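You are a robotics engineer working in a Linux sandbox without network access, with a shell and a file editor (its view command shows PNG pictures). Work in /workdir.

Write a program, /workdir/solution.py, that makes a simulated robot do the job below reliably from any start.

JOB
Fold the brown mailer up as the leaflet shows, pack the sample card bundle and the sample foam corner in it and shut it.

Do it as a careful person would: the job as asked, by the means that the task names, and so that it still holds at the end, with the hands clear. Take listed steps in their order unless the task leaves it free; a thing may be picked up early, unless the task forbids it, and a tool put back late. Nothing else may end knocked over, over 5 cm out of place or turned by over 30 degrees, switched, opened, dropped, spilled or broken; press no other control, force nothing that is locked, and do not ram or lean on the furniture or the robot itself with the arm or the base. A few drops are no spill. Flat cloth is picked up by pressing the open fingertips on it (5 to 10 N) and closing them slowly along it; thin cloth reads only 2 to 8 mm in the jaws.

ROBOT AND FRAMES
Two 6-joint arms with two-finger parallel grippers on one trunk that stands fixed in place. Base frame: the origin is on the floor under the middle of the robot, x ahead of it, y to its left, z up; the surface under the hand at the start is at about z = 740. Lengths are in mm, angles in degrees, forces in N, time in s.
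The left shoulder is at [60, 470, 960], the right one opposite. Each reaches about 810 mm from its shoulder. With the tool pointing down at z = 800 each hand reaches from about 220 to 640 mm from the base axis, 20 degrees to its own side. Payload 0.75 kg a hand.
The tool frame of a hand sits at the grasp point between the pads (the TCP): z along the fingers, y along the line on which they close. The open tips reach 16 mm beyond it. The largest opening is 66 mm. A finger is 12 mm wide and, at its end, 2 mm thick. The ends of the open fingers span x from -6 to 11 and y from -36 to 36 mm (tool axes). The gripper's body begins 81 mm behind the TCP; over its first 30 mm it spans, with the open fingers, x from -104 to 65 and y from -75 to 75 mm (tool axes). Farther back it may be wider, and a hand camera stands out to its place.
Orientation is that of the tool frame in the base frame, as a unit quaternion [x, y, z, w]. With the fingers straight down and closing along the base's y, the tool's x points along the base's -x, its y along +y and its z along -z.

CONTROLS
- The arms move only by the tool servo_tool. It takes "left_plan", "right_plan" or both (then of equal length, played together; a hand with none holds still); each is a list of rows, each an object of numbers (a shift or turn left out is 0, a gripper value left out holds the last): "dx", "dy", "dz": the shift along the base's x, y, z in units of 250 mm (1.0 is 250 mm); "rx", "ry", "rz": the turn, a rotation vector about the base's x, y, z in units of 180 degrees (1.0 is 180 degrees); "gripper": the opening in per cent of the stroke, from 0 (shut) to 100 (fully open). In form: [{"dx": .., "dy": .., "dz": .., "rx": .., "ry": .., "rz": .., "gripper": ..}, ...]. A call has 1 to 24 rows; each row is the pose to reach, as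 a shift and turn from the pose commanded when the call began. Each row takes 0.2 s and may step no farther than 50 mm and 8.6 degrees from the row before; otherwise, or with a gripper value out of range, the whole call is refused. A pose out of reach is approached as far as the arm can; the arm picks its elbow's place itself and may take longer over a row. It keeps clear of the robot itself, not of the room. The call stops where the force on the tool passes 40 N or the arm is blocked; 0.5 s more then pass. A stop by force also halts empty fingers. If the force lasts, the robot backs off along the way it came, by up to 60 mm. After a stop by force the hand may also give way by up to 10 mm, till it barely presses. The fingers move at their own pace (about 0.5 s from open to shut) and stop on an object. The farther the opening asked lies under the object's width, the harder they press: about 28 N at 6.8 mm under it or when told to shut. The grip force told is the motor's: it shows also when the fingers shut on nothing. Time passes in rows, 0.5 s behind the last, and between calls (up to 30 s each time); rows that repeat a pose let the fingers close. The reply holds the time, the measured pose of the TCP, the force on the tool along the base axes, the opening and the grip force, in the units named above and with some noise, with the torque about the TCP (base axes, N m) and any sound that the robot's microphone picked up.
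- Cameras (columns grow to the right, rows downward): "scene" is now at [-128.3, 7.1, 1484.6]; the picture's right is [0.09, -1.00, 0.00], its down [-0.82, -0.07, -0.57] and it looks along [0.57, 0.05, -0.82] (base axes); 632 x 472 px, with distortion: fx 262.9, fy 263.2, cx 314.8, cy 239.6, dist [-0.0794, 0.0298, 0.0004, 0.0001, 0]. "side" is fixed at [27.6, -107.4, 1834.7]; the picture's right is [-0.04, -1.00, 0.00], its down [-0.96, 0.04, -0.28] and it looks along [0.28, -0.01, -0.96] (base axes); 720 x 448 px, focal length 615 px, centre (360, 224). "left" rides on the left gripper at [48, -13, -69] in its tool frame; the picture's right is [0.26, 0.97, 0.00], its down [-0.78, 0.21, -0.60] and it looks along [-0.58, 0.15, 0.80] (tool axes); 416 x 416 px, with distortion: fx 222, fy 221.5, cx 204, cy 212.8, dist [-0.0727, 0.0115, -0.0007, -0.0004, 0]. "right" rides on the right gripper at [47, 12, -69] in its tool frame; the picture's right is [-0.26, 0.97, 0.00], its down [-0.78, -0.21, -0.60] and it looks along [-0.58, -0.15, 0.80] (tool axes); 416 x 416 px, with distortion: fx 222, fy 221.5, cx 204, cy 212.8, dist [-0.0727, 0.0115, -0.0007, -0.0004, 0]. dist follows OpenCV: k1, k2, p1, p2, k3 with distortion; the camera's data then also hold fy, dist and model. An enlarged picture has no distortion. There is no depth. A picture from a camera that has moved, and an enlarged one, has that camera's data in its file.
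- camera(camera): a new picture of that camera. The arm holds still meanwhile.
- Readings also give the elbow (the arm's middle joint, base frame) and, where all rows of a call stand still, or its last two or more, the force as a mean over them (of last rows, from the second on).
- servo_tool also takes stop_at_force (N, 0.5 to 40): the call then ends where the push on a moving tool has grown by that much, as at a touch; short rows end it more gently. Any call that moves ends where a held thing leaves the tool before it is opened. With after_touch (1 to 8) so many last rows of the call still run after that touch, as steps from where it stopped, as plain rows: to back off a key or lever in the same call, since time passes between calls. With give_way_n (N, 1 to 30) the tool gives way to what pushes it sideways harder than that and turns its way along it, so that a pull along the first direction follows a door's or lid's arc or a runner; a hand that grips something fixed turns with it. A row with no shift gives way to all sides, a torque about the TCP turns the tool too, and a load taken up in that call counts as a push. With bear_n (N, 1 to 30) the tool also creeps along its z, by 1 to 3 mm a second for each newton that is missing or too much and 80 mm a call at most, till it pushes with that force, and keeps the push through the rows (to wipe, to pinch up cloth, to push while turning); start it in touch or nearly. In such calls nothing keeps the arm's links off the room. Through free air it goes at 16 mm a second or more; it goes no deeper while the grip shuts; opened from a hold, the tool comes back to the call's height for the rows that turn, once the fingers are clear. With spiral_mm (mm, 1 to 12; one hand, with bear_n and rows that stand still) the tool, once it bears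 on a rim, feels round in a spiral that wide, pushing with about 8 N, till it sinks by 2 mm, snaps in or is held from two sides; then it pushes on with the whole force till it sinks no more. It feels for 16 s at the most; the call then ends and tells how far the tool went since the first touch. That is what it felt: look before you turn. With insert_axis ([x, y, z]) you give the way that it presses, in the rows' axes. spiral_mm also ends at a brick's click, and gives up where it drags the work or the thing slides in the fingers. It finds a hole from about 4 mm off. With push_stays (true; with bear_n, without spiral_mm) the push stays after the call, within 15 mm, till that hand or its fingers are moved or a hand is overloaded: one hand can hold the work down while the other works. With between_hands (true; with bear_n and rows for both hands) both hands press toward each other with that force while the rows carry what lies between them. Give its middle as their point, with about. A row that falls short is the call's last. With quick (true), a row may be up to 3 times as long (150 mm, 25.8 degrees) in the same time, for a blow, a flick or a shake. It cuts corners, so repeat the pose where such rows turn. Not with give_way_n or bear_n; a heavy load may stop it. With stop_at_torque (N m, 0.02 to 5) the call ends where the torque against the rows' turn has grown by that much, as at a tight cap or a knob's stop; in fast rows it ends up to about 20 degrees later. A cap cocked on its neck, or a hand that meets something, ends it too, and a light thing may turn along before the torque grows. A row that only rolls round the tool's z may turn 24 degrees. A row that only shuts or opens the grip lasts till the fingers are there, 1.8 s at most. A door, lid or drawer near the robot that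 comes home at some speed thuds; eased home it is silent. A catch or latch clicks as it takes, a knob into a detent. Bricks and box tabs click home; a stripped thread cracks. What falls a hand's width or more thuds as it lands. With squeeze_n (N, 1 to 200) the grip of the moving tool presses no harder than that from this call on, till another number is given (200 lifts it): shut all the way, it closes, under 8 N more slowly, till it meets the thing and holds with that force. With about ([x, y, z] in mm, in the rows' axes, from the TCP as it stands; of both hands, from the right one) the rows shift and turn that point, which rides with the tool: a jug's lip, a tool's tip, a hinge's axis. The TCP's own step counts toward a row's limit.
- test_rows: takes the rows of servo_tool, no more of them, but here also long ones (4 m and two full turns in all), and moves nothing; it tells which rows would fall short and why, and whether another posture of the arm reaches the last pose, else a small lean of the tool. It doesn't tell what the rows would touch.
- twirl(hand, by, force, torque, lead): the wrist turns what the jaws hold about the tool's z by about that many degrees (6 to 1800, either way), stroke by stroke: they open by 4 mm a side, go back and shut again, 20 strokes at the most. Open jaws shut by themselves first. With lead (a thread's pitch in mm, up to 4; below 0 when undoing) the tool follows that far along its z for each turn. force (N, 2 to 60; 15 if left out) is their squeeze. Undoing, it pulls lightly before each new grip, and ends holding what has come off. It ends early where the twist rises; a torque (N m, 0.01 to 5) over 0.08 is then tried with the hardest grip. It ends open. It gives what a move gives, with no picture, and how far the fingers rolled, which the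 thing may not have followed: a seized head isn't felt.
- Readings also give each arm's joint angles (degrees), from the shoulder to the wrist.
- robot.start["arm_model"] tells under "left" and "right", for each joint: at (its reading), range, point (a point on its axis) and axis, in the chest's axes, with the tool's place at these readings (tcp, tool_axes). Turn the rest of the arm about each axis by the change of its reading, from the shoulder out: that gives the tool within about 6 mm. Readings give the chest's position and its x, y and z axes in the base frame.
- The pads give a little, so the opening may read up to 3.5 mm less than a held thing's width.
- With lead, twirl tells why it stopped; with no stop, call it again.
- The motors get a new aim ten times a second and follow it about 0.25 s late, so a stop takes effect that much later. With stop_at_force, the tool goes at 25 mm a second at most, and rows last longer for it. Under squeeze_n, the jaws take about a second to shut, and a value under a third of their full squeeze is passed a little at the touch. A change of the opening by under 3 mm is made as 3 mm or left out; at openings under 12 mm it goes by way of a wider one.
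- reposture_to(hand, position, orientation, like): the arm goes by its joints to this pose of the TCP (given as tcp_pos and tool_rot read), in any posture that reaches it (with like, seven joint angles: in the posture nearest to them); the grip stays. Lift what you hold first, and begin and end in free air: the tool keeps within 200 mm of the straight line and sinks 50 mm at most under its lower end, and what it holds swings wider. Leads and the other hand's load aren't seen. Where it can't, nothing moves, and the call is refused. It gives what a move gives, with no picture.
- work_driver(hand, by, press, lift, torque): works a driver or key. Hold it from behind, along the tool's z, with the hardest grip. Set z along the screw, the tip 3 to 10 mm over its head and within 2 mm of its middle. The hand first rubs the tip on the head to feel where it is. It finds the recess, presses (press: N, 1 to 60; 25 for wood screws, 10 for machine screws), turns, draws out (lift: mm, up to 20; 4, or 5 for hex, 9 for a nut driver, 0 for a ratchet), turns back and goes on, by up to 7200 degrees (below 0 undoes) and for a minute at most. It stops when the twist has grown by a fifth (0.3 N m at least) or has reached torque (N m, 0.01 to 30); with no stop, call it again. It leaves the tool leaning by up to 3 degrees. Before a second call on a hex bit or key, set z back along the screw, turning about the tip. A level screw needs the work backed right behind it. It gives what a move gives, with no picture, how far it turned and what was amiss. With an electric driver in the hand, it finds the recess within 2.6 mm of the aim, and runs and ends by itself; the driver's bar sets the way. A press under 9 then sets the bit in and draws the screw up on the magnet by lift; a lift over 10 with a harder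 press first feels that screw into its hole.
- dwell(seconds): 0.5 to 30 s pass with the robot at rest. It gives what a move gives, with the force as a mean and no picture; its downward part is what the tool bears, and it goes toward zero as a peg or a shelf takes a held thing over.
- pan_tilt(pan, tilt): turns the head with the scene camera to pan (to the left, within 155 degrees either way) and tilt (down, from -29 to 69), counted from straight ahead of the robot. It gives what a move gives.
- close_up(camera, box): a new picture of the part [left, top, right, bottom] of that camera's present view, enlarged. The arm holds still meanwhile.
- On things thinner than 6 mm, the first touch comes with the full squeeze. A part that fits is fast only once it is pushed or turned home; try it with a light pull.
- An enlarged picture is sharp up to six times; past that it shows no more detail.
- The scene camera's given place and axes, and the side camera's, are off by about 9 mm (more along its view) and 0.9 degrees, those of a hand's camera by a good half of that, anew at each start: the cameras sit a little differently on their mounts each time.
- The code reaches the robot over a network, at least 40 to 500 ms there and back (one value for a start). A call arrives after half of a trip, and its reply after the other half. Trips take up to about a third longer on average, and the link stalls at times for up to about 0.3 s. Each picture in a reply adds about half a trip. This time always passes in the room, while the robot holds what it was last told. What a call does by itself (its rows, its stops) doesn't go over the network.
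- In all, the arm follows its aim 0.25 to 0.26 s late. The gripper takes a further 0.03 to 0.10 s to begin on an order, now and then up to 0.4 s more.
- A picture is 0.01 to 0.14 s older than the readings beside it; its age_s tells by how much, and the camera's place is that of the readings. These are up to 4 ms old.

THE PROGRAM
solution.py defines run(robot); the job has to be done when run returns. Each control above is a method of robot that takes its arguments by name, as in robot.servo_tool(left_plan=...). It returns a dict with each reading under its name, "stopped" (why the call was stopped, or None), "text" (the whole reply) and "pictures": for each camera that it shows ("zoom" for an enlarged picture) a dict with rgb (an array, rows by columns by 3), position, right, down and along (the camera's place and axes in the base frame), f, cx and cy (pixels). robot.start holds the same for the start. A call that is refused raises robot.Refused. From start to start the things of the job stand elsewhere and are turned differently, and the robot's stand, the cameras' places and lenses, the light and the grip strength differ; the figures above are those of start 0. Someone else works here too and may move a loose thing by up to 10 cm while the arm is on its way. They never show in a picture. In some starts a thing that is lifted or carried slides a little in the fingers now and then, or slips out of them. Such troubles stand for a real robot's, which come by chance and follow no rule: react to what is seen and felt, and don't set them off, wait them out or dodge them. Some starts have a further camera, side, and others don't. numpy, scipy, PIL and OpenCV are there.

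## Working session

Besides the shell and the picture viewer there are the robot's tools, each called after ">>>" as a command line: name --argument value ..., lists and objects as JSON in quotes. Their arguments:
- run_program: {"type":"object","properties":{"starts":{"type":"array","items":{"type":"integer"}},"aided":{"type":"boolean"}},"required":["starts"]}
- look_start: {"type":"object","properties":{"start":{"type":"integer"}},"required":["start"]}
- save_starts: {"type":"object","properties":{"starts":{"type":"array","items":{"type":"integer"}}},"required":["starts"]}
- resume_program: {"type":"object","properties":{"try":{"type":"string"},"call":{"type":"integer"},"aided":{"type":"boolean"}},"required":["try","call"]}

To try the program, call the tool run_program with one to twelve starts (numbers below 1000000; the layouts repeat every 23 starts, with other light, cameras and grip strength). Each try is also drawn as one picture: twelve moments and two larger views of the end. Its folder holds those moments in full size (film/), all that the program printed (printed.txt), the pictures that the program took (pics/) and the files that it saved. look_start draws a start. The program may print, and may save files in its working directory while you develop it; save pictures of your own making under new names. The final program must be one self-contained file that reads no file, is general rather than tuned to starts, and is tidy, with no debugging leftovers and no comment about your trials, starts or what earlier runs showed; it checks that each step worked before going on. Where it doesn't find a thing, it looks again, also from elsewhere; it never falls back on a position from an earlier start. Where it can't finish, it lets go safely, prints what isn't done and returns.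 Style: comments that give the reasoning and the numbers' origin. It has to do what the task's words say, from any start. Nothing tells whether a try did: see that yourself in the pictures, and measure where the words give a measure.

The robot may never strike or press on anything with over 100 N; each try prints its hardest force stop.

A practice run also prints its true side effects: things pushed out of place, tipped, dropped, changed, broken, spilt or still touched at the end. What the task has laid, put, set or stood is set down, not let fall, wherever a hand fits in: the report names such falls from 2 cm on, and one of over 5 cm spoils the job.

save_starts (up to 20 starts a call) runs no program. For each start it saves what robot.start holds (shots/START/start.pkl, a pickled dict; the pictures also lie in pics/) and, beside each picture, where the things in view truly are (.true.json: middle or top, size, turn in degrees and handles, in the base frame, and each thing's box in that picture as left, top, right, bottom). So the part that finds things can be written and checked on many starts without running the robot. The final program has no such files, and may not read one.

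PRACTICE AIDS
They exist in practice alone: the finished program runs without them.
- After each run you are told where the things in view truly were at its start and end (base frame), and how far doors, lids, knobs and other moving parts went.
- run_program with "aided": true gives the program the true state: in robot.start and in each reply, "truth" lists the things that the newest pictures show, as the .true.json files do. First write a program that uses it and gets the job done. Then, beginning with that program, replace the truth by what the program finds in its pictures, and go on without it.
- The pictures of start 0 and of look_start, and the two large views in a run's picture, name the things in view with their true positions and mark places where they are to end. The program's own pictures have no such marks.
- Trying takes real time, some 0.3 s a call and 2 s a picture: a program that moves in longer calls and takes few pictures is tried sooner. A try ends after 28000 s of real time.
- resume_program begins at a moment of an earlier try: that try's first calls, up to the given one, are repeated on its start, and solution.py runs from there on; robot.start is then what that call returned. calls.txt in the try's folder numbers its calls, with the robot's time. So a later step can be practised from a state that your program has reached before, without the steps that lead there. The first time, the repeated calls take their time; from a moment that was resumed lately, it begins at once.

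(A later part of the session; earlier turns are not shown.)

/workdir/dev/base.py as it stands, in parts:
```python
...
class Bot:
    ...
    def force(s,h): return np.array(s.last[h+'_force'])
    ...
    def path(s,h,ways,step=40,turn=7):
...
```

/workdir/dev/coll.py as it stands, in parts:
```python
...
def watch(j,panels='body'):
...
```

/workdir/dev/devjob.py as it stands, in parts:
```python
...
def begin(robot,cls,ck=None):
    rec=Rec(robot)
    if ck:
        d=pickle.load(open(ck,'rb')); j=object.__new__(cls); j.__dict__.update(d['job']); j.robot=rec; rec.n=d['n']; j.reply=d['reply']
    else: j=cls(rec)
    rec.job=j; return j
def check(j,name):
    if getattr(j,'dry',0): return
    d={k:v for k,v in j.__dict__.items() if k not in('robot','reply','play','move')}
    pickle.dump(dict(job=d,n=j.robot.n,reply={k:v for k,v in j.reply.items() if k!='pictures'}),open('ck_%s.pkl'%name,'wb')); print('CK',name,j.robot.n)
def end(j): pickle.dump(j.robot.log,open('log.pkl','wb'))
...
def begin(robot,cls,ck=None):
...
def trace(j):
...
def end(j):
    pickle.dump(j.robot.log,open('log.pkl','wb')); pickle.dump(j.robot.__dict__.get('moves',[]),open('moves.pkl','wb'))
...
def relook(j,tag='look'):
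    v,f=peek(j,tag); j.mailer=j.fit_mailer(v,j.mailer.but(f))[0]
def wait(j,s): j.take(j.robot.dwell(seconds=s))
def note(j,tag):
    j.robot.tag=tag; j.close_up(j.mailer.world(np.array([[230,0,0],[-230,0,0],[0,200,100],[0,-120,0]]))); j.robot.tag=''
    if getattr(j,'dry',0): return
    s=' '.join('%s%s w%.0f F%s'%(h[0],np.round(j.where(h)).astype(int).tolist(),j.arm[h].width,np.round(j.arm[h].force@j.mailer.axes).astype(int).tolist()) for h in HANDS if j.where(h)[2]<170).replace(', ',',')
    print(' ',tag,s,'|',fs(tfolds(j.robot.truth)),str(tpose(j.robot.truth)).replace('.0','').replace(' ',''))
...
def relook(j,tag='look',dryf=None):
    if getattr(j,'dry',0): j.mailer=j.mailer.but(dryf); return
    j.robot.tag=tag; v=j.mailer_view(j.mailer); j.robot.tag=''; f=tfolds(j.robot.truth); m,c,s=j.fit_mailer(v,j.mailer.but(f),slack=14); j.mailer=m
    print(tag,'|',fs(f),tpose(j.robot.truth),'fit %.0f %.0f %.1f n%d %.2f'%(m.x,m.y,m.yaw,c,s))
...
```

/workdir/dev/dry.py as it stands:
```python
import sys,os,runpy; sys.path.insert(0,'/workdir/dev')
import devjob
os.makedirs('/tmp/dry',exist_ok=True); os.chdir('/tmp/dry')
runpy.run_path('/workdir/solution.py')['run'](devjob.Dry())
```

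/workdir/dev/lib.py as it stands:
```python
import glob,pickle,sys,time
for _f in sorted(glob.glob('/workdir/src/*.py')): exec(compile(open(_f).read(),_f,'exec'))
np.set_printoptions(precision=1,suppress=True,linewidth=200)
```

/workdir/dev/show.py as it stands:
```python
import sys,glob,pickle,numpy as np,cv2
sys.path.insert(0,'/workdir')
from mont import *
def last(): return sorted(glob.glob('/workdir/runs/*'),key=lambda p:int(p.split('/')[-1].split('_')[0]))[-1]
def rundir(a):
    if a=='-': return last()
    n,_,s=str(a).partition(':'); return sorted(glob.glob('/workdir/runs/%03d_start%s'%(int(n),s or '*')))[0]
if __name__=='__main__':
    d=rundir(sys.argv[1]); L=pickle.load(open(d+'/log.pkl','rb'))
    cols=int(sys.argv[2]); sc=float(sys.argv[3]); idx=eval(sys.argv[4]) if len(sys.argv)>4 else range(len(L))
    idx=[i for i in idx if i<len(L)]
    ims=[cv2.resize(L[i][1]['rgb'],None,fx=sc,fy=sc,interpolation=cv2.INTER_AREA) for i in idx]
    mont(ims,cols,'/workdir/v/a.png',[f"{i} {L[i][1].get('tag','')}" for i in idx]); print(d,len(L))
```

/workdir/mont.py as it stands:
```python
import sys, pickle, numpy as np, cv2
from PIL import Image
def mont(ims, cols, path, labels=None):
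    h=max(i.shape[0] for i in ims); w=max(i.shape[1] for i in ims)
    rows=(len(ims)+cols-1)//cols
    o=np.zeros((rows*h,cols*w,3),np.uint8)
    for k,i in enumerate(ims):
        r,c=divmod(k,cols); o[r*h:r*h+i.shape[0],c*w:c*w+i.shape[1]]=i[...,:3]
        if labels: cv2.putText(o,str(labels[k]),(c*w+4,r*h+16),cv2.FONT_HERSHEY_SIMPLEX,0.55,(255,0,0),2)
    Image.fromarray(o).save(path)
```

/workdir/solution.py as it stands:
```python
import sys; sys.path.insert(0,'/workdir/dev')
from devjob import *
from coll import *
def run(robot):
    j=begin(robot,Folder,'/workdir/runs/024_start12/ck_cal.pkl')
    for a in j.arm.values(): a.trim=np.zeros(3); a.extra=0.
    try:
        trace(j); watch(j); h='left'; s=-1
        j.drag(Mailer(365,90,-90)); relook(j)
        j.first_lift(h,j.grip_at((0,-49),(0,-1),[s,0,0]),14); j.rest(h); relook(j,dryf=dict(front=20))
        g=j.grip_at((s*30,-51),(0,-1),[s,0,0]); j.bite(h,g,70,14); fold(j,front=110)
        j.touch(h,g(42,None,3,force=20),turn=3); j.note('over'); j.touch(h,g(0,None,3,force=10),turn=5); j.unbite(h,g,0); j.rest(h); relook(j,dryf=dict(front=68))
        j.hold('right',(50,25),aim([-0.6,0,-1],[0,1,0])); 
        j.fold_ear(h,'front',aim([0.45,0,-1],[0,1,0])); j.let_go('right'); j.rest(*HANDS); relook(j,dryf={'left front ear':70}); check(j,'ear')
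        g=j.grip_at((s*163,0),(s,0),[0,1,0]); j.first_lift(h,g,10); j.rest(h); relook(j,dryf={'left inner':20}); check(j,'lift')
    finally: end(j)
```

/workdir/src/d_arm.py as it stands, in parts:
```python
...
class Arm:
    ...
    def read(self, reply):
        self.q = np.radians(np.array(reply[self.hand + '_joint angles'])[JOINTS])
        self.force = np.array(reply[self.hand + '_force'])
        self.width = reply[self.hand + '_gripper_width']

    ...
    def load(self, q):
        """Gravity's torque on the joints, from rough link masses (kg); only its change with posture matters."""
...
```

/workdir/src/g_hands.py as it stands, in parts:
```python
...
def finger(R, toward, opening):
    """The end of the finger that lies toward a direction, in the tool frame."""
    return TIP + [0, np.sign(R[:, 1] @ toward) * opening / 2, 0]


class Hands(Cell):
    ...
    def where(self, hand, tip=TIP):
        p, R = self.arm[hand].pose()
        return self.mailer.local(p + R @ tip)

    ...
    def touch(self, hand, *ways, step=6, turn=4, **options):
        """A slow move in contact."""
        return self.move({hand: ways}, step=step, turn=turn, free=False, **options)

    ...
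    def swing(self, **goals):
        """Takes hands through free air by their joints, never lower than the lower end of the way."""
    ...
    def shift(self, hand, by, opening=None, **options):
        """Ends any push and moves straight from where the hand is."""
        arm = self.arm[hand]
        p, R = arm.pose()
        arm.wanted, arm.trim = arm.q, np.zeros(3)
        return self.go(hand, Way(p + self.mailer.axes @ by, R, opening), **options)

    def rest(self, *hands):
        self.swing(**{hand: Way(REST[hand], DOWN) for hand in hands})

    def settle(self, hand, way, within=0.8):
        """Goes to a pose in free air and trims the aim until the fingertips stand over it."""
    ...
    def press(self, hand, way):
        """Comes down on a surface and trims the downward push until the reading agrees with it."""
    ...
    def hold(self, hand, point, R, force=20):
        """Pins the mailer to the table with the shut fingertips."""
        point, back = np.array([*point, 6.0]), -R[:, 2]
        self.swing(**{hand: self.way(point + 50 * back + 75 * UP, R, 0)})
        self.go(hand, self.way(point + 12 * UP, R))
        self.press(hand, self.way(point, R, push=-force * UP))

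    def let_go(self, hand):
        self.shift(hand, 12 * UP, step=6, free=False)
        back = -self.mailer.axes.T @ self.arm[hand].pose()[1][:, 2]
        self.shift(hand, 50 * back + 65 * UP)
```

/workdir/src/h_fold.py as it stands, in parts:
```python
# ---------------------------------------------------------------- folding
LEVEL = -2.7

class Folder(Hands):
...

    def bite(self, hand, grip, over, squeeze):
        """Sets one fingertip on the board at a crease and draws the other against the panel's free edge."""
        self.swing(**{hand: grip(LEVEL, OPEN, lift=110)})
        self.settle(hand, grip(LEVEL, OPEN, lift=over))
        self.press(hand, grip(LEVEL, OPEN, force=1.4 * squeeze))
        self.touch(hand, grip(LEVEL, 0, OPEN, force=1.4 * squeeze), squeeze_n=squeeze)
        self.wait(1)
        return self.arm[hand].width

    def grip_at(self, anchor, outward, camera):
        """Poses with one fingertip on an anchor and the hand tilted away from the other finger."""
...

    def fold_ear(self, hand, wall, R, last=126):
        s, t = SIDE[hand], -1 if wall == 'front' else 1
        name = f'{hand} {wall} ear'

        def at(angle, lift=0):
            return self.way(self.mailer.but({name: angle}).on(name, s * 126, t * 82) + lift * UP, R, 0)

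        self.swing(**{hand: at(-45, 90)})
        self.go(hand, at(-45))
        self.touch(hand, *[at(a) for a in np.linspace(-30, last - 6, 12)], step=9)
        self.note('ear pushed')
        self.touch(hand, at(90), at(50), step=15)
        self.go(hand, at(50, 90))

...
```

```bash
cd /workdir && ls runs/003*/pics runs/004*/pics 2>/dev/null | head -40; ls pics | head; python3 -c "
import json;d=json.load(open('shots/12/pics/000_scene.true.json'));print(json.dumps(d)[:3500])"
```

```text
runs/003_start4/pics:
000_left.json
000_left.png
000_right.json
000_right.png
000_scene.json
000_scene.png
000_side.json
000_side.png

runs/004_start4/pics:
000_left.json
000_left.png
000_right.json
000_right.png
000_scene.json
000_scene.png
000_side.json
000_side.png
002_scene.json
002_scene.png
003_zoom.json
003_zoom.png
004_zoom.json
004_zoom.png
005_zoom.json
005_zoom.png
006_zoom.json
006_zoom.png
007_zoom.json
007_zoom.png
008_zoom.json
008_zoom.png
009_side.json
009_side.png
010_zoom.json
010_zoom.png
{"time_s": 0.0, "things": [{"name": "brown mailer", "centre": [387.0, 130.0, 741.0], "size": [186.0, 113.0, 3.0], "yaw": -88.0, "tilt": 0, "foot_top_z": [740.0, 743.0], "box": [312, 237, 378, 282]}, {"name": "sample card bundle", "centre": [391.0, 453.0, 748.0], "size": [50.0, 90.0, 17.0], "yaw": 55.0, "tilt": 0, "foot_top_z": [740.0, 757.0], "box": [244, 215, 274, 237]}, {"name": "brown mailer inside", "top": [391.0, 130.0, 743.0], "size": [142.0, 86.0], "yaw": -88.0}, {"name": "sample foam corner", "centre": [531.0, -172.0, 748.0], "size": [70.0, 70.0, 17.0], "yaw": 33.0, "tilt": 0, "foot_top_z": [740.0, 757.0], "box": [438, 243, 462, 266]}, {"name": "brown mailer right wall top", "centre": [391.0, -30.0, 741.0], "moves": "turns", "axis": [-1.0, -0.03, 0.0], "pivot": [391.0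, -26.0, 741.0], "now": 0.0, "shut_open": [90.0, 0.0], "box": [390, 261, 399, 289]}, {"name": "brown mailer right inner wall", "centre": [392.0, -64.0, 741.0], "handles": [[393.0, -87.0, 741.0]], "moves": "turns", "axis": [-1.0, -0.03, 0.0], "pivot": [392.0, -33.0, 741.0], "now": 0.0, "shut_open": [90.0, 0.0], "box": [392, 261, 418, 296]}, {"name": "brown mailer right outer wall", "centre": [391.0, 5.0, 741.0], "moves": "turns", "axis": [-1.0, -0.03, 0.0], "pivot": [390.0, 37.0, 741.0], "now": -0.0, "shut_open": [90.0, 0.0], "box": [369, 254, 398, 290]}, {"name": "brown mailer right front ear", "centre": [304.0, 13.0, 741.0], "handles": [[308.0, -6.0, 741.0]], "moves": "turns", "axis": [-1.0, -0.03, 0.0], "pivot": [301.0, 38.0, 741.0], "now": -0.0, "shut_open": [90.0, 0.0], "box": [363, 283, 385, 302]}, {"name": "brown mailer right back ear", "centre": [477.0, 18.0, 741.0], "handles": [[474.0, -2.0, 741.0]], "moves": "turns", "axis": [-1.0, -0.03, 0.0], "pivot": [478.0, 43.0, 741.0], "now": 0.0, "shut_open": [90.0, 0.0], "box": [378, 240, 396, 258]}, {"name": "brown mailer front wall", "centre": [300.0, 128.0, 741.0], "moves": "turns", "axis": [-0.03, 1.0, 0.0], "pivot": [331.0, 129.0, 741.0], "now": 0.0, "shut_open": [90.0, 0.0], "box": [305, 264, 369, 300]}, {"name": "brown mailer back wall", "centre": [475.0, 132.0, 741.0], "moves": "turns", "axis": [0.03, -1.0, 0.0], "pivot": [444.0, 132.0, 741.0], "now": -0.0, "shut_open": [90.0, 0.0], "box": [326, 224, 382, 253]}, {"name": "brown mailer left wall top", "centre": [383.0, 290.0, 741.0], "moves": "turns", "axis": [1.0, 0.03, 0.0], "pivot": [383.0, 286.0, 741.0], "now": 0.0, "shut_open": [90.0, 0.0], "box": [293, 232, 307, 256]}, {"name": "brown mailer left outer wall", "centre": [384.0, 255.0, 741.0], "moves": "turns",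 "axis": [1.0, 0.03, 0.0], "pivot": [385.0, 223.0, 741.0], "now": -0.0, "shut_open": [90.0, 0.0], "box": [294, 231, 325, 263]}, {"name": "brown mailer left inner wall", "centre": [382.0, 324.0, 741.0], "handles": [[381.0, 347.0, 741.0]], "moves": "turns", "axis": [1.0, 0.03, 0.0], "pivot": [383.0, 293.0, 741.0], "now": 0.0, "shut_open": [90.0, 0.0], "box": [276, 227, 305, 256]}, {"name": "brown mailer left front ear", "centre": [298.0, 243.0, 741.0], "handles": [[301.0, 262.0, 741.0]], "moves": "turns", "axis": [1.0, 0.03, 0.0], "pivot": [296.0, 218.0, 741.0], "now": -0.0, "shut_open": [90.0, 0.0], "box": [293, 259, 313, 279]}, {"name": "brown mailer right lid wing", "centre": [565.0, 30.0, 741.0], "handles": [[577.0, 7.0, 741.0]], "moves": "turns", "axis": [-1.0, -0.03, 0.0], "pivot": [562.0, 53.0, 741.0], "now": 0.0, "shut_open": [90.0, 0.0], "box": [380, 218, 398, 240]}]}
```

```bash
cd /workdir && python3 -c "
from mont import *
import cv2,glob
fs=sorted(glob.glob('runs/004_start4/pics/00[3-8]_zoom.png'))
ims=[cv2.imread(f)[:,:,::-1] for f in fs]
mont([cv2.resize(i,None,fx=0.4,fy=0.4,interpolation=cv2.INTER_AREA) for i in ims],3,'v/a.png',[f[-12:] for f in fs])
"
```

```text
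(no output)
```

View /workdir/v/a.png

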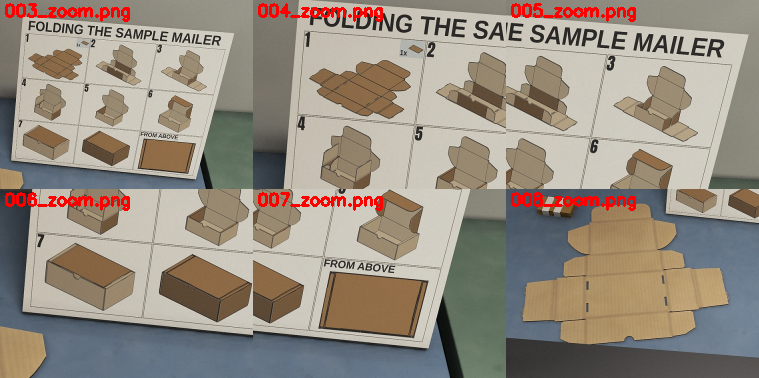

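```bash
cd /workdir && sed -i 's/j.hold(.right.,(50,25),aim(\[-0.6,0,-1\],\[0,1,0\]))/j.hold("right",(50,25),aim([-0.6,0,-1],[0,-1,0]))/; s/aim(\[0.45,0,-1\],\[0,1,0\])/aim([0.45,0,-1],[0,-1,0])/; s/(s,0),\[0,1,0\])/(s,0),[0,-1,0])/' solution.py && python3 dev/dry.py 2>&1 | tail -30
```

```text
   ! first_lift:77 touch:26 l cam:left front ear=1;
```

>>> resume_program --try "024_start12" --call 48 --aided true

```text
start 12: the program ran to its end; ended at 217 s after 80 calls; force stops 1, the hardest at 40 N; side effects: none; picture: runs/031_start12/film.png
truly, at the start (base frame, mm): brown mailer middle [387.0, 130.0, 741.0], turned -88.0 degrees; sample card bundle middle [391.0, 453.0, 748.0], turned 55.0 degrees; brown mailer inside top [391.0, 130.0, 743.0], turned -88.0 degrees; sample foam corner middle [531.0, -172.0, 748.0], turned 33.0 degrees; brown mailer right wall top middle [391.0, -30.0, 741.0], turned to 0.0 degrees (shut 90.0, open 0.0); brown mailer right inner wall middle [392.0, -64.0, 741.0], turned to 0.0 degrees (shut 90.0, open 0.0); brown mailer right outer wall middle [391.0, 5.0, 741.0], turned to -0.0 degrees (shut 90.0, open 0.0); brown mailer right front ear middle [304.0, 13.0, 741.0], turned to -0.0 degrees (shut 90.0, open 0.0); brown mailer right back ear middle [477.0, 18.0, 741.0], turned to 0.0 degrees (shut 90.0, open 0.0); brown mailer front wall middle [300.0, 128.0, 741.0], turned to 0.0 degrees (shut 90.0, open 0.0); brown mailer back wall middle [475.0, 132.0, 741.0], turned to -0.0 degrees (shut 90.0, open 0.0); brown mailer left wall top middle [383.0, 290.0, 741.0], turned to 0.0 degrees (shut 90.0, open 0.0); brown mailer left outer wall middle [384.0, 255.0, 741.0], turned to -0.0 degrees (shut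 90.0, open 0.0); brown mailer left inner wall middle [382.0, 324.0, 741.0], turned to 0.0 degrees (shut 90.0, open 0.0); brown mailer left front ear middle [298.0, 243.0, 741.0], turned to -0.0 degrees (shut 90.0, open 0.0); brown mailer right lid wing middle [565.0, 30.0, 741.0], turned to 0.0 degrees (shut 90.0, open 0.0)
truly, at the end (base frame, mm): brown mailer middle [386.0, 76.0, 742.0], turned -91.0 degrees; sample card bundle middle [391.0, 453.0, 748.0], turned 55.0 degrees; brown mailer inside top [390.0, 76.0, 743.0], turned -91.0 degrees; sample foam corner middle [531.0, -172.0, 748.0], turned 33.0 degrees; brown mailer left inner wall middle [389.0, 270.0, 744.0], turned to 5.8 degrees (shut 90.0, open 0.0); brown mailer left wall top middle [389.0, 236.0, 742.0], turned to -1.3 degrees (shut 90.0, open 0.0); brown mailer left front ear middle [303.0, 192.0, 752.0], turned to -1.3 degrees (shut 90.0, open 0.0); brown mailer left outer wall middle [388.0, 201.0, 742.0], turned to -0.1 degrees (shut 90.0, open 0.0); brown mailer left back ear middle [475.0, 189.0, 742.0], turned to 0.0 degrees (shut 90.0, open 0.0); brown mailer right inner wall middle [383.0, -118.0, 742.0], turned to 0.0 degrees (shut 90.0, open 0.0); brown mailer front wall middle [301.0, 77.0, 753.0], turned to 21.6 degrees (shut 90.0, open 0.0); brown mailer right wall top middle [383.0, -84.0, 742.0], turned to 0.0 degrees (shut 90.0, open 0.0); brown mailer left lid wing middle [563.0, 178.0, 742.0], turned to 0.0 degrees (shut 90.0, open 0.0); brown mailer right front ear middle [300.0, -38.0, 753.0], turned to 0.0 degrees (shut 90.0, open 0.0); brown mailer right outer wall middle [384.0, -49.0, 742.0], turned to 0.1 degrees (shut 90.0, open 0.0); brown mailer back wall middle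 [474.0, 74.0, 742.0], turned to -0.1 degrees (shut 90.0, open 0.0)
truly, parts that move: brown mailer right wall top turns from 90 (shut) to 0 (open) degrees: 0 at the start, -0.1 to 0 on the way, 0 at the end; brown mailer right inner wall turns from 90 (shut) to 0 (open) degrees: 0 at the start, 0 to 0.1 on the way, 0 at the end; brown mailer right outer wall turns from 90 (shut) to 0 (open) degrees: -0 at the start, -0 to 0.1 on the way, 0.1 at the end; brown mailer right front ear turns from 90 (shut) to 0 (open) degrees: -0 at the start, -0 to -0 on the way, 0 at the end; brown mailer right back ear turns from 90 (shut) to 0 (open) degrees: 0 at the start, 0 to 0.1 on the way, 0.1 at the end; brown mailer front wall turns from 90 (shut) to 0 (open) degrees: 0 at the start, 0 to 82.7 on the way, 21.6 at the end; brown mailer back wall turns from 90 (shut) to 0 (open) degrees: -0 at the start, -0.1 to -0 on the way, -0.1 at the end; brown mailer left wall top turns from 90 (shut) to 0 (open) degrees: 0 at the start, -1.3 to 0.2 on the way, -1.3 at the end
look |  [365.0, 97.0, -89.0, 0] fit 369 96 -89.5 n366 0.89
  bitten l[1,-82,3] w51 F[-2,-1,9] |  [365,97,-90,0]
  tilted l[2,-73,24] w50 F[-4,-5,22] | front=47 [365,96,-89,0]
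look | front=22 [368.0, 96.0, -89.0, 0] fit 372 95 -89.6 n290 0.85
STOP 93 stopped in row 10 (left hand): the force on the tool passed its limit at 40 N (the readings are from after the stop); the commanded pose is now the measured one
  over l[-27,-74,13] w40 F[1,1,4] | front=70 [368,93,-89,0]
look | front=40 [383.0, 92.0, -91.0, 0] fit 387 91 -91.1 n288 0.84
   ! hold:82 go:22 r leaflet=9(d405);
   ! press:70 touch:26 r leaflet=6(d405);
  ear pushed l[-68,-56,50] w0 F[-1,-1,0] r[51,25,4] w0 F[-3,2,24] | front=21 [383,92,-91,0]
   ! shift:51 go:22 r leaflet=10(d405);
look | front=21 [381.0, 90.0, -91.0, 0] fit 385 89 -91.2 n294 0.85
CK ear 112
  bitten l[-197,-6,3] w56 F[2,2,10] | front=21 [381,92,-91,0]
  tilted l[-185,-4,17] w26 F[-1,0,1] | front=21 li=6 [381,94,-91,0]
look | front=22 li=6 [386.0, 76.0, -91.0, 0] fit 390 75 -91.2 n289 0.84
CK lift 128
```

```bash
cd /workdir && cat runs/029_start12/solution.py; cat runs/029_start12/printed.txt | cut -c1-200; sed -n 88,96p runs/031_start12/calls.txt | cut -c1-200
```

```text
import sys; sys.path.insert(0,'/workdir/dev')
from devjob import *
from coll import *
def run(robot):
    j=begin(robot,Cell,'/workdir/runs/024_start12/ck_cal.pkl')
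    try:
        trace(j); h='left'; a=j.arm[h]
        def st(tag): print('  ',tag,tip(j,h,TIP+[0,sg*a.width/2,0])[1:],a.width,j.reply[h+'_grip_force'],(a.force@j.mailer.axes)[1:],tf(j,'front'),tpose(j.robot.truth)[::3])
        for S,X,Y,ts,hold in ((14,0,-48.5,(46,),0),(14,-30,-51,(30,),0),(14,-30,-51,(30,),4)):
            relook(j)
            def Rt(t): return aim([0,-np.tan(np.radians(t)),-1],[-1,0,0])
            R=Rt(-2.7); sg=np.sign(R[1,1]); T=TIP+[0,33*sg,0]; P=np.array([X,Y,4.5]); F=[0,0,-13]
            j.move({h:[at(j,P+[0,0,110],R,66,T)]}); P=P+hover(j,h,at(j,P+[0,0,12+(X!=0)*60],R,66,T))
            j.move({h:[at(j,P,R,66,T),at(j,P,R,66,T,F)]},step=6)
            j.move({h:[at(j,P,R,0,T,F)]},squeeze_n=S); wait(j,1); st('sq')
            for t in ts:
                T=TIP+[0,(a.width if X==0 else 3)/2*sg,0]
                ok=j.move({h:[at(j,P,Rt(t),None,T,F)]},turn=3); st(t)
            for k in range(hold): wait(j,30); st('held')
            if ok: t=max(t-30,0); j.move({h:[at(j,P,Rt(t),None,T,F)]},turn=3)
            j.move({h:[at(j,P+[0,0,2],Rt(t),66,TIP+[0,33*sg,0])]},free=False)
            j.move({h:[at(j,P+[0,0,70],Rt(t),66,TIP+[0,33*sg,0])]},free=False); st('up')
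            j.move({h:[at(j,P+[0,0,110],R,66,T)]})
            if X: wait(j,30); st('30 s')
        # force of the crease with a holder
        relook(j); watch(j)
        RH=aim([-0.85,0.25,-1],[0,0,-1]); PH=np.array([22,28,7.])
        j.move({'right':[at(j,PH+[60,0,100],RH,0),at(j,PH+[0,0,12],RH)]}); j.move({'right':[at(j,PH,RH),at(j,PH,RH,F=[0,0,-17])]},step=4); rep(j,'right')
        R=aim([0.55,0.15,-1],[0,-1,0]); X=-12
        j.move({h:[at(j,[X,-110,110],R,0),at(j,[X,-110,42],R,0)]})
        for ang,r in ((70,45),(90,42),(110,45),(130,48),(145,48),(160,48),(170,48),(130,48),(100,45),(60,45)):
            u=np.array([0,-np.cos(np.radians(ang)),np.sin(np.radians(ang))]); n=np.array([0,np.sin(np.radians(ang)),np.cos(np.radians(ang))])
            j.move({h:[at(j,np.array([X,-56.6,1.5])+r*u-3*n,R)]},step=5,free=False); st(ang)
        j.move({h:[at(j,[X,-100,110],R,0)]}); st('end')
    finally: end(j)
look |  [387.0, 130.0, -88.0, 0]
   sq [-50.    4.5] 59.4 11.9 [-1.8 22.8] 0.0 [386.0, 0]
   46 [-56.1   5.6] 50.4 11.8 [-4.1 18.2] 49.1 [387.0, 0]
   up [-49.5  73.8] 66.1 0.0 [ 0.5 -0.6] 18.5 [394.0, 0]
look | front=18 [394.0, 129.0, -88.0, 0]
   sq [-60.6   4.2] 30.0 8.5 [ 4.2 20.7] 56.5 [388.0, 0]
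   30 [-56.1   4.8] 4.5 12.0 [-5.5 21.3] 112.4 [393.0, 0]
   up [-47.7  74.6] 66.1 0.1 [-0.  -1.1] 60.8 [399.0, 0]
   30 s [-13.9 121.1] 66.1 0.1 [ 0.8 -1. ] 60.8 [399.0, 0]
look | front=61 [399.0, 126.0, -89.0, 0]
   sq [-73.1   3.9] 2.5 13.9 [ 6.  17.9] 84.2 [381.0, 0]
   30 [-62.8   4.8] 2.8 14.6 [-9.3 23.5] 114.5 [391.0, 0]
   held [-61.7   4.6] 2.2 13.1 [-5. 23.] 117.6 [391.0, 0]
   held [-60.3   4.7] 2.2 12.6 [-6.1 22.5] 118.6 [392.0, 0]
   held [-60.5   4.8] 2.2 12.6 [-5.8 21.3] 118.9 [392.0, 0]
   held [-59.7   4.9] 2.2 12.7 [-4.9 20.4] 119.1 [393.0, 0]
   up [-52.5  74.9] 66.1 0.1 [-0.1 -0.5] 70.3 [396.0, 0]
   30 s [-17.4 122.7] 66.1 0.0 [-0.2 -0.5] 70.3 [396.0, 0]
look | front=70 [396.0, 119.0, -90.0, 0]
   ! r leaflet=6(rail);
   ! arms=12(f+/d405); r leaflet=2(rail); r table=-9(cam); r rail:front=-1; r rail:right front ear=-1; r cam:right outer=-1;
 r want [22. 28.  7.] at [19.3 28.9  8.5] F [-0.6  0.5 21.1]
   70 [-77.6  42. ] 0.0 17.7 [-2.2  1.4] 82.5 [396.0, 0]
   90 [-76.7  39.1] 0.0 17.9 [-13.1   8.2] 84.1 [397.0, 0]
   110 [-49.6  41.8] 0.0 18.6 [-3.5  0.6] 104.6 [399.0, 0]
   130 [-34.6  39.1] 0.0 18.4 [-4.2  3. ] 124.0 [399.0, 0]
   ! arms=15(rail/d405);
   145 [-31.2  32.8] 0.0 17.9 [-9.3  9.1] 132.7 [399.0, 0]
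   ! arms=14(rail/d405);
   160 [-34.3  24.8] 0.0 17.9 [-14.2  17.4] 134.3 [402.0, 0]
   ! arms=16(rail/d405);
   170 [-33.9  21.4] 0.0 18.1 [-19.4  24.2] 135.6 [405.0, 0]
   ! arms=18(rail/d405);
   130 [-31.9  39.2] 0.0 17.6 [0.5 0. ] 118.9 [405.0, 0]
   100 [-51.6  46.6] 0.0 18.1 [ 1.3 -1.8] 99.9 [405.0, 0]
   60 [-80.5  38.9] 0.0 18.3 [ 2.4 -0.7] 99.8 [405.0, 0]
   end [-100.1  110.5] 0.0 17.8 [ 0.9 -1.1] 99.7 [405.0, 0]
88 141.5 s servo_tool
89 142.6 s servo_tool
90 143.7 s servo_tool
91 145.6 s servo_tool
92 147.4 s dwell
93 150.3 s servo_tool
94 150.7 s close_up
95 153.1 s servo_tool
96 155.4 s servo_tool
```

```bash
cd /workdir && python3 dev/show.py 31 4 0.3
```

```text
/workdir/runs/031_start12 11
```

View /workdir/v/a.png

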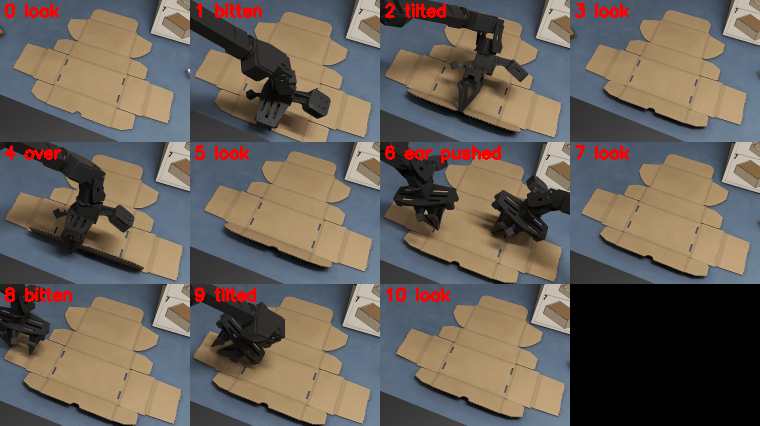

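```bash
cd /workdir && cat > solution.py <<'EOF'
import sys; sys.path.insert(0,'/workdir/dev')
from devjob import *
from coll import *
def run(robot):
    j=begin(robot,Folder,'/workdir/runs/024_start12/ck_cal.pkl')
    for a in j.arm.values(): a.trim=np.zeros(3); a.extra=0.
    try:
        trace(j); h='left'; s=-1; a=j.arm[h]; relook(j)
        j.hold('right',(70,20),aim([-0.6,0,-1],[0,-1,0]),28)
        for name,P,out,cam,span in (('front',(-40,-47),(0,-1),[s,0,0],20),('side',(-148,0),(s,0),[0,-1,0],24)):
            o=np.array([*out,0.]); R=aim(o*np.tan(np.radians(6))-UP,cam); T=finger(R,-o,OPEN); P=np.array([*P,4.5])
            j.swing(**{h:j.way(P+110*UP,R,OPEN,T)}); j.settle(h,j.way(P+12*UP,R,OPEN,T)); j.press(h,j.way(P,R,OPEN,T,-9*UP))
            L=[]
            for d in np.arange(1,span+1,1.):
                j.touch(h,j.way(P+o*d,R,OPEN,T,-9*UP+3*o)); w=j.where(h,T); F=a.force@j.mailer.axes
                L.append('%.1f/%.1f/%.0f/%.0f'%(w@o,w[2],F@o,F[2]))
            print(name,' '.join(L)); j.note(name)
            j.shift(h,60*UP)
        j.let_go('right')
    finally: end(j)
EOF
python3 dev/dry.py | tail -3 | cut -c1-100
```

```text
front 48.0/4.5/0/0 49.0/4.5/0/0 50.0/4.5/0/0 51.0/4.5/0/0 52.0/4.5/0/0 53.0/4.5/0/0 54.0/4.5/0/0 55.
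side 149.0/4.5/0/0 150.0/4.5/0/0 151.0/4.5/0/0 152.0/4.5/0/0 153.0/4.5/0/0 154.0/4.5/0/0 155.0/4.5/0
```

>>> resume_program --try "024_start12" --call 48 --aided true

```text
start 12: the program ran to its end; ended at 154 s after 69 calls; force stops 0; side effects: none; picture: runs/032_start12/film.png
truly, at the start (base frame, mm): brown mailer middle [387.0, 130.0, 741.0], turned -88.0 degrees; sample card bundle middle [391.0, 453.0, 748.0], turned 55.0 degrees; brown mailer inside top [391.0, 130.0, 743.0], turned -88.0 degrees; sample foam corner middle [531.0, -172.0, 748.0], turned 33.0 degrees; brown mailer right wall top middle [391.0, -30.0, 741.0], turned to 0.0 degrees (shut 90.0, open 0.0); brown mailer right inner wall middle [392.0, -64.0, 741.0], turned to 0.0 degrees (shut 90.0, open 0.0); brown mailer right outer wall middle [391.0, 5.0, 741.0], turned to -0.0 degrees (shut 90.0, open 0.0); brown mailer right front ear middle [304.0, 13.0, 741.0], turned to -0.0 degrees (shut 90.0, open 0.0); brown mailer right back ear middle [477.0, 18.0, 741.0], turned to 0.0 degrees (shut 90.0, open 0.0); brown mailer front wall middle [300.0, 128.0, 741.0], turned to 0.0 degrees (shut 90.0, open 0.0); brown mailer back wall middle [475.0, 132.0, 741.0], turned to -0.0 degrees (shut 90.0, open 0.0); brown mailer left wall top middle [383.0, 290.0, 741.0], turned to 0.0 degrees (shut 90.0, open 0.0); brown mailer left outer wall middle [384.0, 255.0, 741.0], turned to -0.0 degrees (shut 90.0, open 0.0); brown mailer left inner wall middle [382.0, 324.0, 741.0], turned to 0.0 degrees (shut 90.0, open 0.0); brown mailer left front ear middle [298.0, 243.0, 741.0], turned to -0.0 degrees (shut 90.0, open 0.0); brown mailer right lid wing middle [565.0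, 30.0, 741.0], turned to 0.0 degrees (shut 90.0, open 0.0)
truly, at the end (base frame, mm): brown mailer middle [386.0, 129.0, 741.0], turned -89.0 degrees; sample card bundle middle [391.0, 453.0, 748.0], turned 55.0 degrees; brown mailer inside top [390.0, 129.0, 743.0], turned -89.0 degrees; sample foam corner middle [531.0, -172.0, 748.0], turned 33.0 degrees; brown mailer left inner wall middle [381.0, 323.0, 742.0], turned to 0.0 degrees (shut 90.0, open 0.0); brown mailer left wall top middle [382.0, 289.0, 742.0], turned to -0.0 degrees (shut 90.0, open 0.0); brown mailer left outer wall middle [383.0, 254.0, 742.0], turned to 0.0 degrees (shut 90.0, open 0.0); brown mailer right outer wall middle [389.0, 4.0, 742.0], turned to 0.0 degrees (shut 90.0, open 0.0); brown mailer left back ear middle [470.0, 246.0, 742.0], turned to 0.0 degrees (shut 90.0, open 0.0); brown mailer right back ear middle [475.0, 16.0, 742.0], turned to 0.0 degrees (shut 90.0, open 0.0); brown mailer right wall top middle [390.0, -31.0, 742.0], turned to -0.0 degrees (shut 90.0, open 0.0); brown mailer left front ear middle [297.0, 242.0, 742.0], turned to 0.0 degrees (shut 90.0, open 0.0); brown mailer right inner wall middle [391.0, -65.0, 742.0], turned to -0.0 degrees (shut 90.0, open 0.0); brown mailer right front ear middle [302.0, 12.0, 742.0], turned to 0.0 degrees (shut 90.0, open 0.0); brown mailer back wall middle [474.0, 131.0, 742.0], turned to 0.0 degrees (shut 90.0, open 0.0); brown mailer right lid wing middle [563.0, 28.0, 742.0], turned to 0.0 degrees (shut 90.0, open 0.0)
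truly, parts that move: brown mailer right wall top turns from 90 (shut) to 0 (open) degrees: 0 at the start, 0 to 0 on the way, -0 at the end; brown mailer right inner wall turns from 90 (shut) to 0 (open) degrees: 0 at the start, 0 to 0 on the way, -0 at the end; brown mailer right outer wall turns from 90 (shut) to 0 (open) degrees: -0 at the start, -0 to -0 on the way, 0 at the end; brown mailer right front ear turns from 90 (shut) to 0 (open) degrees: -0 at the start, -0 to -0 on the way, 0 at the end; brown mailer right back ear turns from 90 (shut) to 0 (open) degrees: 0 at the start, 0 to 0 on the way, 0 at the end; brown mailer front wall turns from 90 (shut) to 0 (open) degrees: 0 at the start, 0 to 0 on the way, 0 at the end; brown mailer back wall turns from 90 (shut) to 0 (open) degrees: -0 at the start, -0 to -0 on the way, 0 at the end; brown mailer left wall top turns from 90 (shut) to 0 (open) degrees: 0 at the start, 0 to 0.2 on the way, -0 at the end
look |  [387.0, 130.0, -88.0, 0] fit 391 129 -88.7 n366 0.89
front 47.9/4.3/-5/5 50.5/3.9/-4/3 52.0/4.3/-4/5 52.0/4.3/-4/4 53.2/4.0/-3/4 54.2/4.0/-4/4 54.8/4.0/-3/2 55.8/4.0/-3/3 56.3/3.7/-3/3 57.5/3.7/-4/3 57.5/4.1/-5/3 57.7/3.7/-6/3 57.9/3.7/-6/2 60.4/4.1/-4/4 62.3/4.1/-4/3 63.5/4.1/-4/4 63.5/4.1/-4/3 65.5/4.4/-4/3 66.5/4.1/-3/3 66.3/4.1/-5/4
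  front l[-40,-99,8] w66 F[1,5,4] r[72,21,4] w0 F[-1,2,35] |  [387,130,-88,0]
side 150.7/3.5/-4/3 152.4/3.2/-4/3 152.9/3.2/-4/2 152.7/3.3/-4/3 155.1/3.0/-4/3 156.6/3.6/-3/3 157.4/3.3/-4/4 158.3/3.0/-4/1 157.9/3.6/-5/3 158.1/3.3/-6/2 158.0/3.0/-6/2 157.8/3.4/-6/2 161.2/3.7/-2/3 163.5/3.3/-3/3 164.8/3.3/-5/0 165.0/3.0/-5/2 165.0/3.4/-5/1 168.5/3.0/-4/2 169.1/3.4/-3/2 169.4/3.4/-4/2 169.8/3.1/-4/2 171.8/3.1/-4/3 172.2/3.1/-3/3 173.5/3.4/-4/4
  side l[-206,-2,7] w66 F[4,1,4] r[72,21,3] w0 F[0,1,33] |  [387,130,-88,0]
```

```bash
cd /workdir && python3 - <<'EOF'
s=open('src/h_fold.py').read()
a=s.index("    def bite(self"); b=s.index("    def fold_ear")
s=s[:a]+'''    def grip_at(self, crease, outward, camera):
        """Poses with one fingertip at a crease and the hand tilted away from the other finger."""
        crease, outward = np.array([*crease, 4.0]), np.array([*outward, 0.0])

        def grip(tilt, opening, width=None, inset=0, lift=0, force=0):
            R = aim(outward * np.tan(np.radians(tilt)) - UP, camera)
            return self.way(crease - inset * outward + lift * UP, R, opening, finger(R, -outward, width or opening), -force * UP)

        return grip

    def first_lift(self, hand, grip, inset, tilt=54, squeeze=12):
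        self.swing(**{hand: grip(LEVEL, OPEN, inset=inset, lift=110)})
        self.settle(hand, grip(LEVEL, OPEN, inset=inset, lift=12))
        self.press(hand, grip(LEVEL, OPEN, inset=inset, force=20))
        self.note('landed')
        self.touch(hand, grip(LEVEL, 0, OPEN, inset=inset, force=20), squeeze_n=squeeze)
        self.wait(0.5)
        self.note('bitten')
        width = self.arm[hand].width
        if width > 40 and self.touch(hand, grip(tilt, None, width, force=18), turn=3):
            self.note('tilted')
            self.touch(hand, grip(tilt / 2, None, width, force=18), turn=5)
        self.touch(hand, grip(tilt / 2, OPEN, inset=2, force=12), squeeze_n=200)
        self.touch(hand, grip(tilt / 2, OPEN, inset=2, lift=5))
        self.go(hand, grip(tilt / 2, OPEN, lift=110))

    def second_lift(self, hand, grip, tilt=42):
        self.swing(**{hand: grip(LEVEL, OPEN, inset=3, lift=110)})
        self.settle(hand, grip(LEVEL, OPEN, inset=3, lift=45))
        self.press(hand, grip(LEVEL, OPEN, inset=3, force=20))
        self.note('landed')
        for widths in ((60, 54, 48), (42, 36, 30), (24, 18, 12, 6)):
            self.touch(hand, *[grip(0, w, inset=3, force=20) for w in widths])
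            self.note('shut %.0f' % self.reply[hand + '_grip_force'])
        self.touch(hand, grip(tilt, 6, inset=3, force=15), turn=3)
        self.note('over')
        self.touch(hand, grip(-10, 6, inset=3, force=15), turn=5)
        self.touch(hand, *[grip(-10, w, inset=3, lift=3) for w in (20, 35)])
        self.go(hand, grip(-10, 35, inset=3, lift=110))

'''+s[b:]
s=s.replace("LEVEL = -2.7","LEVEL = -1.8")
open('src/h_fold.py','w').write(s)
EOF
cat > solution.py <<'EOF'
import sys; sys.path.insert(0,'/workdir/dev')
from devjob import *
from coll import *
def run(robot):
    j=begin(robot,Folder,'/workdir/runs/024_start12/ck_cal.pkl')
    for a in j.arm.values(): a.trim=np.zeros(3); a.extra=0.
    try:
        trace(j); watch(j); h='left'; s=-1; relook(j)
        j.first_lift(h,j.grip_at((0,-56.6),(0,-1),[s,0,0]),5); j.rest(h); relook(j,dryf=dict(front=25))
        j.second_lift(h,j.grip_at((s*30,-56.6),(0,-1),[s,0,0])); j.rest(h); relook(j,dryf=dict(front=70)); check(j,'front')
        j.hold("right",(45,-5),aim([-0.6,0,-1],[0,-1,0])); 
        j.fold_ear(h,'front',aim([0.45,0,-1],[0,-1,0])); j.let_go('right'); j.rest(*HANDS); relook(j,dryf={'left front ear':70}); check(j,'ear')
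        j.first_lift(h,j.grip_at((s*163.1,0),(s,0),[0,-1,0]),1,tilt=48); j.rest(h); relook(j,dryf={'left inner':20}); check(j,'lift')
    finally: end(j)
EOF
python3 dev/dry.py | tail | cut -c1-200
```

```text
   ! first_lift:70 touch:26 l cam:left front ear=-1;
   ! first_lift:72 touch:26 l cam:left front ear=2;
```

```bash
cd /workdir && python3 - <<'EOF'
s=open('solution.py').read().split('\n')
i=[k for k,l in enumerate(s) if '163.1' in l][0]; l=s.pop(i).replace('tilt=48','tilt=54'); s.insert(i-4,l)
open('solution.py','w').write('\n'.join(s))
EOF
python3 dev/dry.py | tail | cut -c1-200
```

```text
(no output)
```

>>> resume_program --try "024_start12" --call 48 --aided true

```text
start 12: the program ran to its end; ended at 207 s after 76 calls; force stops 2, the hardest at 40 N; side effects: none; picture: runs/033_start12/film.png
truly, at the start (base frame, mm): brown mailer middle [387.0, 130.0, 741.0], turned -88.0 degrees; sample card bundle middle [391.0, 453.0, 748.0], turned 55.0 degrees; brown mailer inside top [391.0, 130.0, 743.0], turned -88.0 degrees; sample foam corner middle [531.0, -172.0, 748.0], turned 33.0 degrees; brown mailer right wall top middle [391.0, -30.0, 741.0], turned to 0.0 degrees (shut 90.0, open 0.0); brown mailer right inner wall middle [392.0, -64.0, 741.0], turned to 0.0 degrees (shut 90.0, open 0.0); brown mailer right outer wall middle [391.0, 5.0, 741.0], turned to -0.0 degrees (shut 90.0, open 0.0); brown mailer right front ear middle [304.0, 13.0, 741.0], turned to -0.0 degrees (shut 90.0, open 0.0); brown mailer right back ear middle [477.0, 18.0, 741.0], turned to 0.0 degrees (shut 90.0, open 0.0); brown mailer front wall middle [300.0, 128.0, 741.0], turned to 0.0 degrees (shut 90.0, open 0.0); brown mailer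 back wall middle [475.0, 132.0, 741.0], turned to -0.0 degrees (shut 90.0, open 0.0); brown mailer left wall top middle [383.0, 290.0, 741.0], turned to 0.0 degrees (shut 90.0, open 0.0); brown mailer left outer wall middle [384.0, 255.0, 741.0], turned to -0.0 degrees (shut 90.0, open 0.0); brown mailer left inner wall middle [382.0, 324.0, 741.0], turned to 0.0 degrees (shut 90.0, open 0.0); brown mailer left front ear middle [298.0, 243.0, 741.0], turned to -0.0 degrees (shut 90.0, open 0.0); brown mailer right lid wing middle [565.0, 30.0, 741.0], turned to 0.0 degrees (shut 90.0, open 0.0)
truly, at the end (base frame, mm): brown mailer middle [417.0, 131.0, 742.0], turned -91.0 degrees; sample card bundle middle [391.0, 453.0, 748.0], turned 55.0 degrees; brown mailer inside top [421.0, 131.0, 743.0], turned -91.0 degrees; sample foam corner middle [531.0, -172.0, 748.0], turned 33.0 degrees; brown mailer left inner wall middle [421.0, 322.0, 755.0], turned to 25.1 degrees (shut 90.0, open 0.0); brown mailer left front ear middle [333.0, 248.0, 744.0], turned to -0.3 degrees (shut 90.0, open 0.0); brown mailer left wall top middle [420.0, 291.0, 742.0], turned to -0.3 degrees (shut 90.0, open 0.0); brown mailer left outer wall middle [419.0, 256.0, 742.0], turned to 0.2 degrees (shut 90.0, open 0.0); brown mailer left back ear middle [506.0, 245.0, 742.0], turned to 0.1 degrees (shut 90.0, open 0.0); brown mailer front wall middle [330.0, 133.0, 745.0], turned to 5.9 degrees (shut 90.0, open 0.0); brown mailer left lid wing middle [594.0, 233.0, 742.0], turned to 0.1 degrees (shut 90.0, open 0.0); brown mailer back wall middle [505.0, 130.0, 742.0], turned to -0.0 degrees (shut 90.0, open 0.0); brown mailer right inner wall middle [414.0, -63.0, 742.0], turned to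 -0.0 degrees (shut 90.0, open 0.0); brown mailer right front ear middle [329.0, 18.0, 745.0], turned to 0.1 degrees (shut 90.0, open 0.0); brown mailer right wall top middle [414.0, -29.0, 742.0], turned to -0.0 degrees (shut 90.0, open 0.0); mailer leaflet middle [709.0, -231.0, 873.0], turned -89.0 degrees
truly, parts that move: brown mailer right wall top turns from 90 (shut) to 0 (open) degrees: 0 at the start, 0 to 0 on the way, -0 at the end; brown mailer right inner wall turns from 90 (shut) to 0 (open) degrees: 0 at the start, 0 to 0 on the way, -0 at the end; brown mailer right outer wall turns from 90 (shut) to 0 (open) degrees: -0 at the start, -0 to 0.5 on the way, 0.1 at the end; brown mailer right front ear turns from 90 (shut) to 0 (open) degrees: -0 at the start, -0 to 0.1 on the way, 0.1 at the end; brown mailer right back ear turns from 90 (shut) to 0 (open) degrees: 0 at the start, 0 to 0 on the way, 0 at the end; brown mailer front wall turns from 90 (shut) to 0 (open) degrees: 0 at the start, 0 to 10.4 on the way, 5.9 at the end; brown mailer back wall turns from 90 (shut) to 0 (open) degrees: -0 at the start, -1 to 0.2 on the way, -0 at the end; brown mailer left wall top turns from 90 (shut) to 0 (open) degrees: 0 at the start, -0.4 to 0 on the way, -0.3 at the end
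look |  [387.0, 130.0, -88.0, 0] fit 391 129 -88.7 n366 0.89
  landed l[-196,-1,3] w66 F[-1,-3,8] |  [387,130,-88,0]
  bitten l[-195,-1,2] w58 F[-1,-3,10] |  [387,131,-89,0]
  tilted l[-180,2,29] w57 F[-1,-3,22] | li=56 [387,131,-89,0]
look | li=25 [387.0, 131.0, -89.0, 0] fit 391 130 -88.7 n362 0.88
CK lift 69
  landed l[-1,-86,3] w66 F[-4,-2,10] | li=25 [387,131,-89,0]
  bitten l[0,-84,3] w52 F[-1,0,10] | li=25 [386,131,-89,0]
   ! first_lift:70 touch:26 l lim=7(j1);
  tilted l[-3,-73,13] w1 F[-3,-3,7] | front=6 li=25 [375,136,-89,0]
look | front=6 li=25 [392.0, 129.0, -88.0, 0] fit 396 128 -88.6 n300 0.74
  landed l[-29,-86,3] w66 F[-2,-3,10] | front=6 li=25 [392,129,-88,0]
  shut 33 l[-29,-86,4] w60 F[-7,-11,27] | front=9 li=25 [394,129,-88,0]
  shut 33 l[-24,-80,5] w54 F[-6,-13,29] | front=10 li=25 [403,124,-89,0]
STOP 103 stopped in row 3 (left hand): the force on the tool passed its limit at 40 N (the readings are from after the stop); the commanded pose is now the measured one
  shut 0 l[-23,-75,4] w50 F[2,1,1] | front=2 li=25 [424,122,-90,2]
  over l[-22,-64,7] w6 F[-1,-7,7] | front=3 li=25 [421,120,-91,3]
look | front=6 li=25 [418.0, 127.0, -89.0, 0] fit 422 126 -89.3 n300 0.74
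CK front 111
   ! hold:82 go:22 r leaflet=1(d405);
   ! press:70 touch:26 r leaflet=-4(d405); r lim=6(j1);
STOP 116 stopped in row 3 (left hand): the force on the tool passed its limit at 40 N (the readings are from after the stop); the commanded pose is now the measured one
  ear pushed l[-76,-76,37] w0 F[-1,-1,2] r[43,-7,5] w0 F[0,-1,0] | front=6 li=25 [417,131,-91,0]
   ! shift:51 go:22 r leaflet=5(d405);
look | front=6 li=25 [417.0, 131.0, -91.0, 0] fit 420 130 -91.1 n360 0.88
CK ear 124
```

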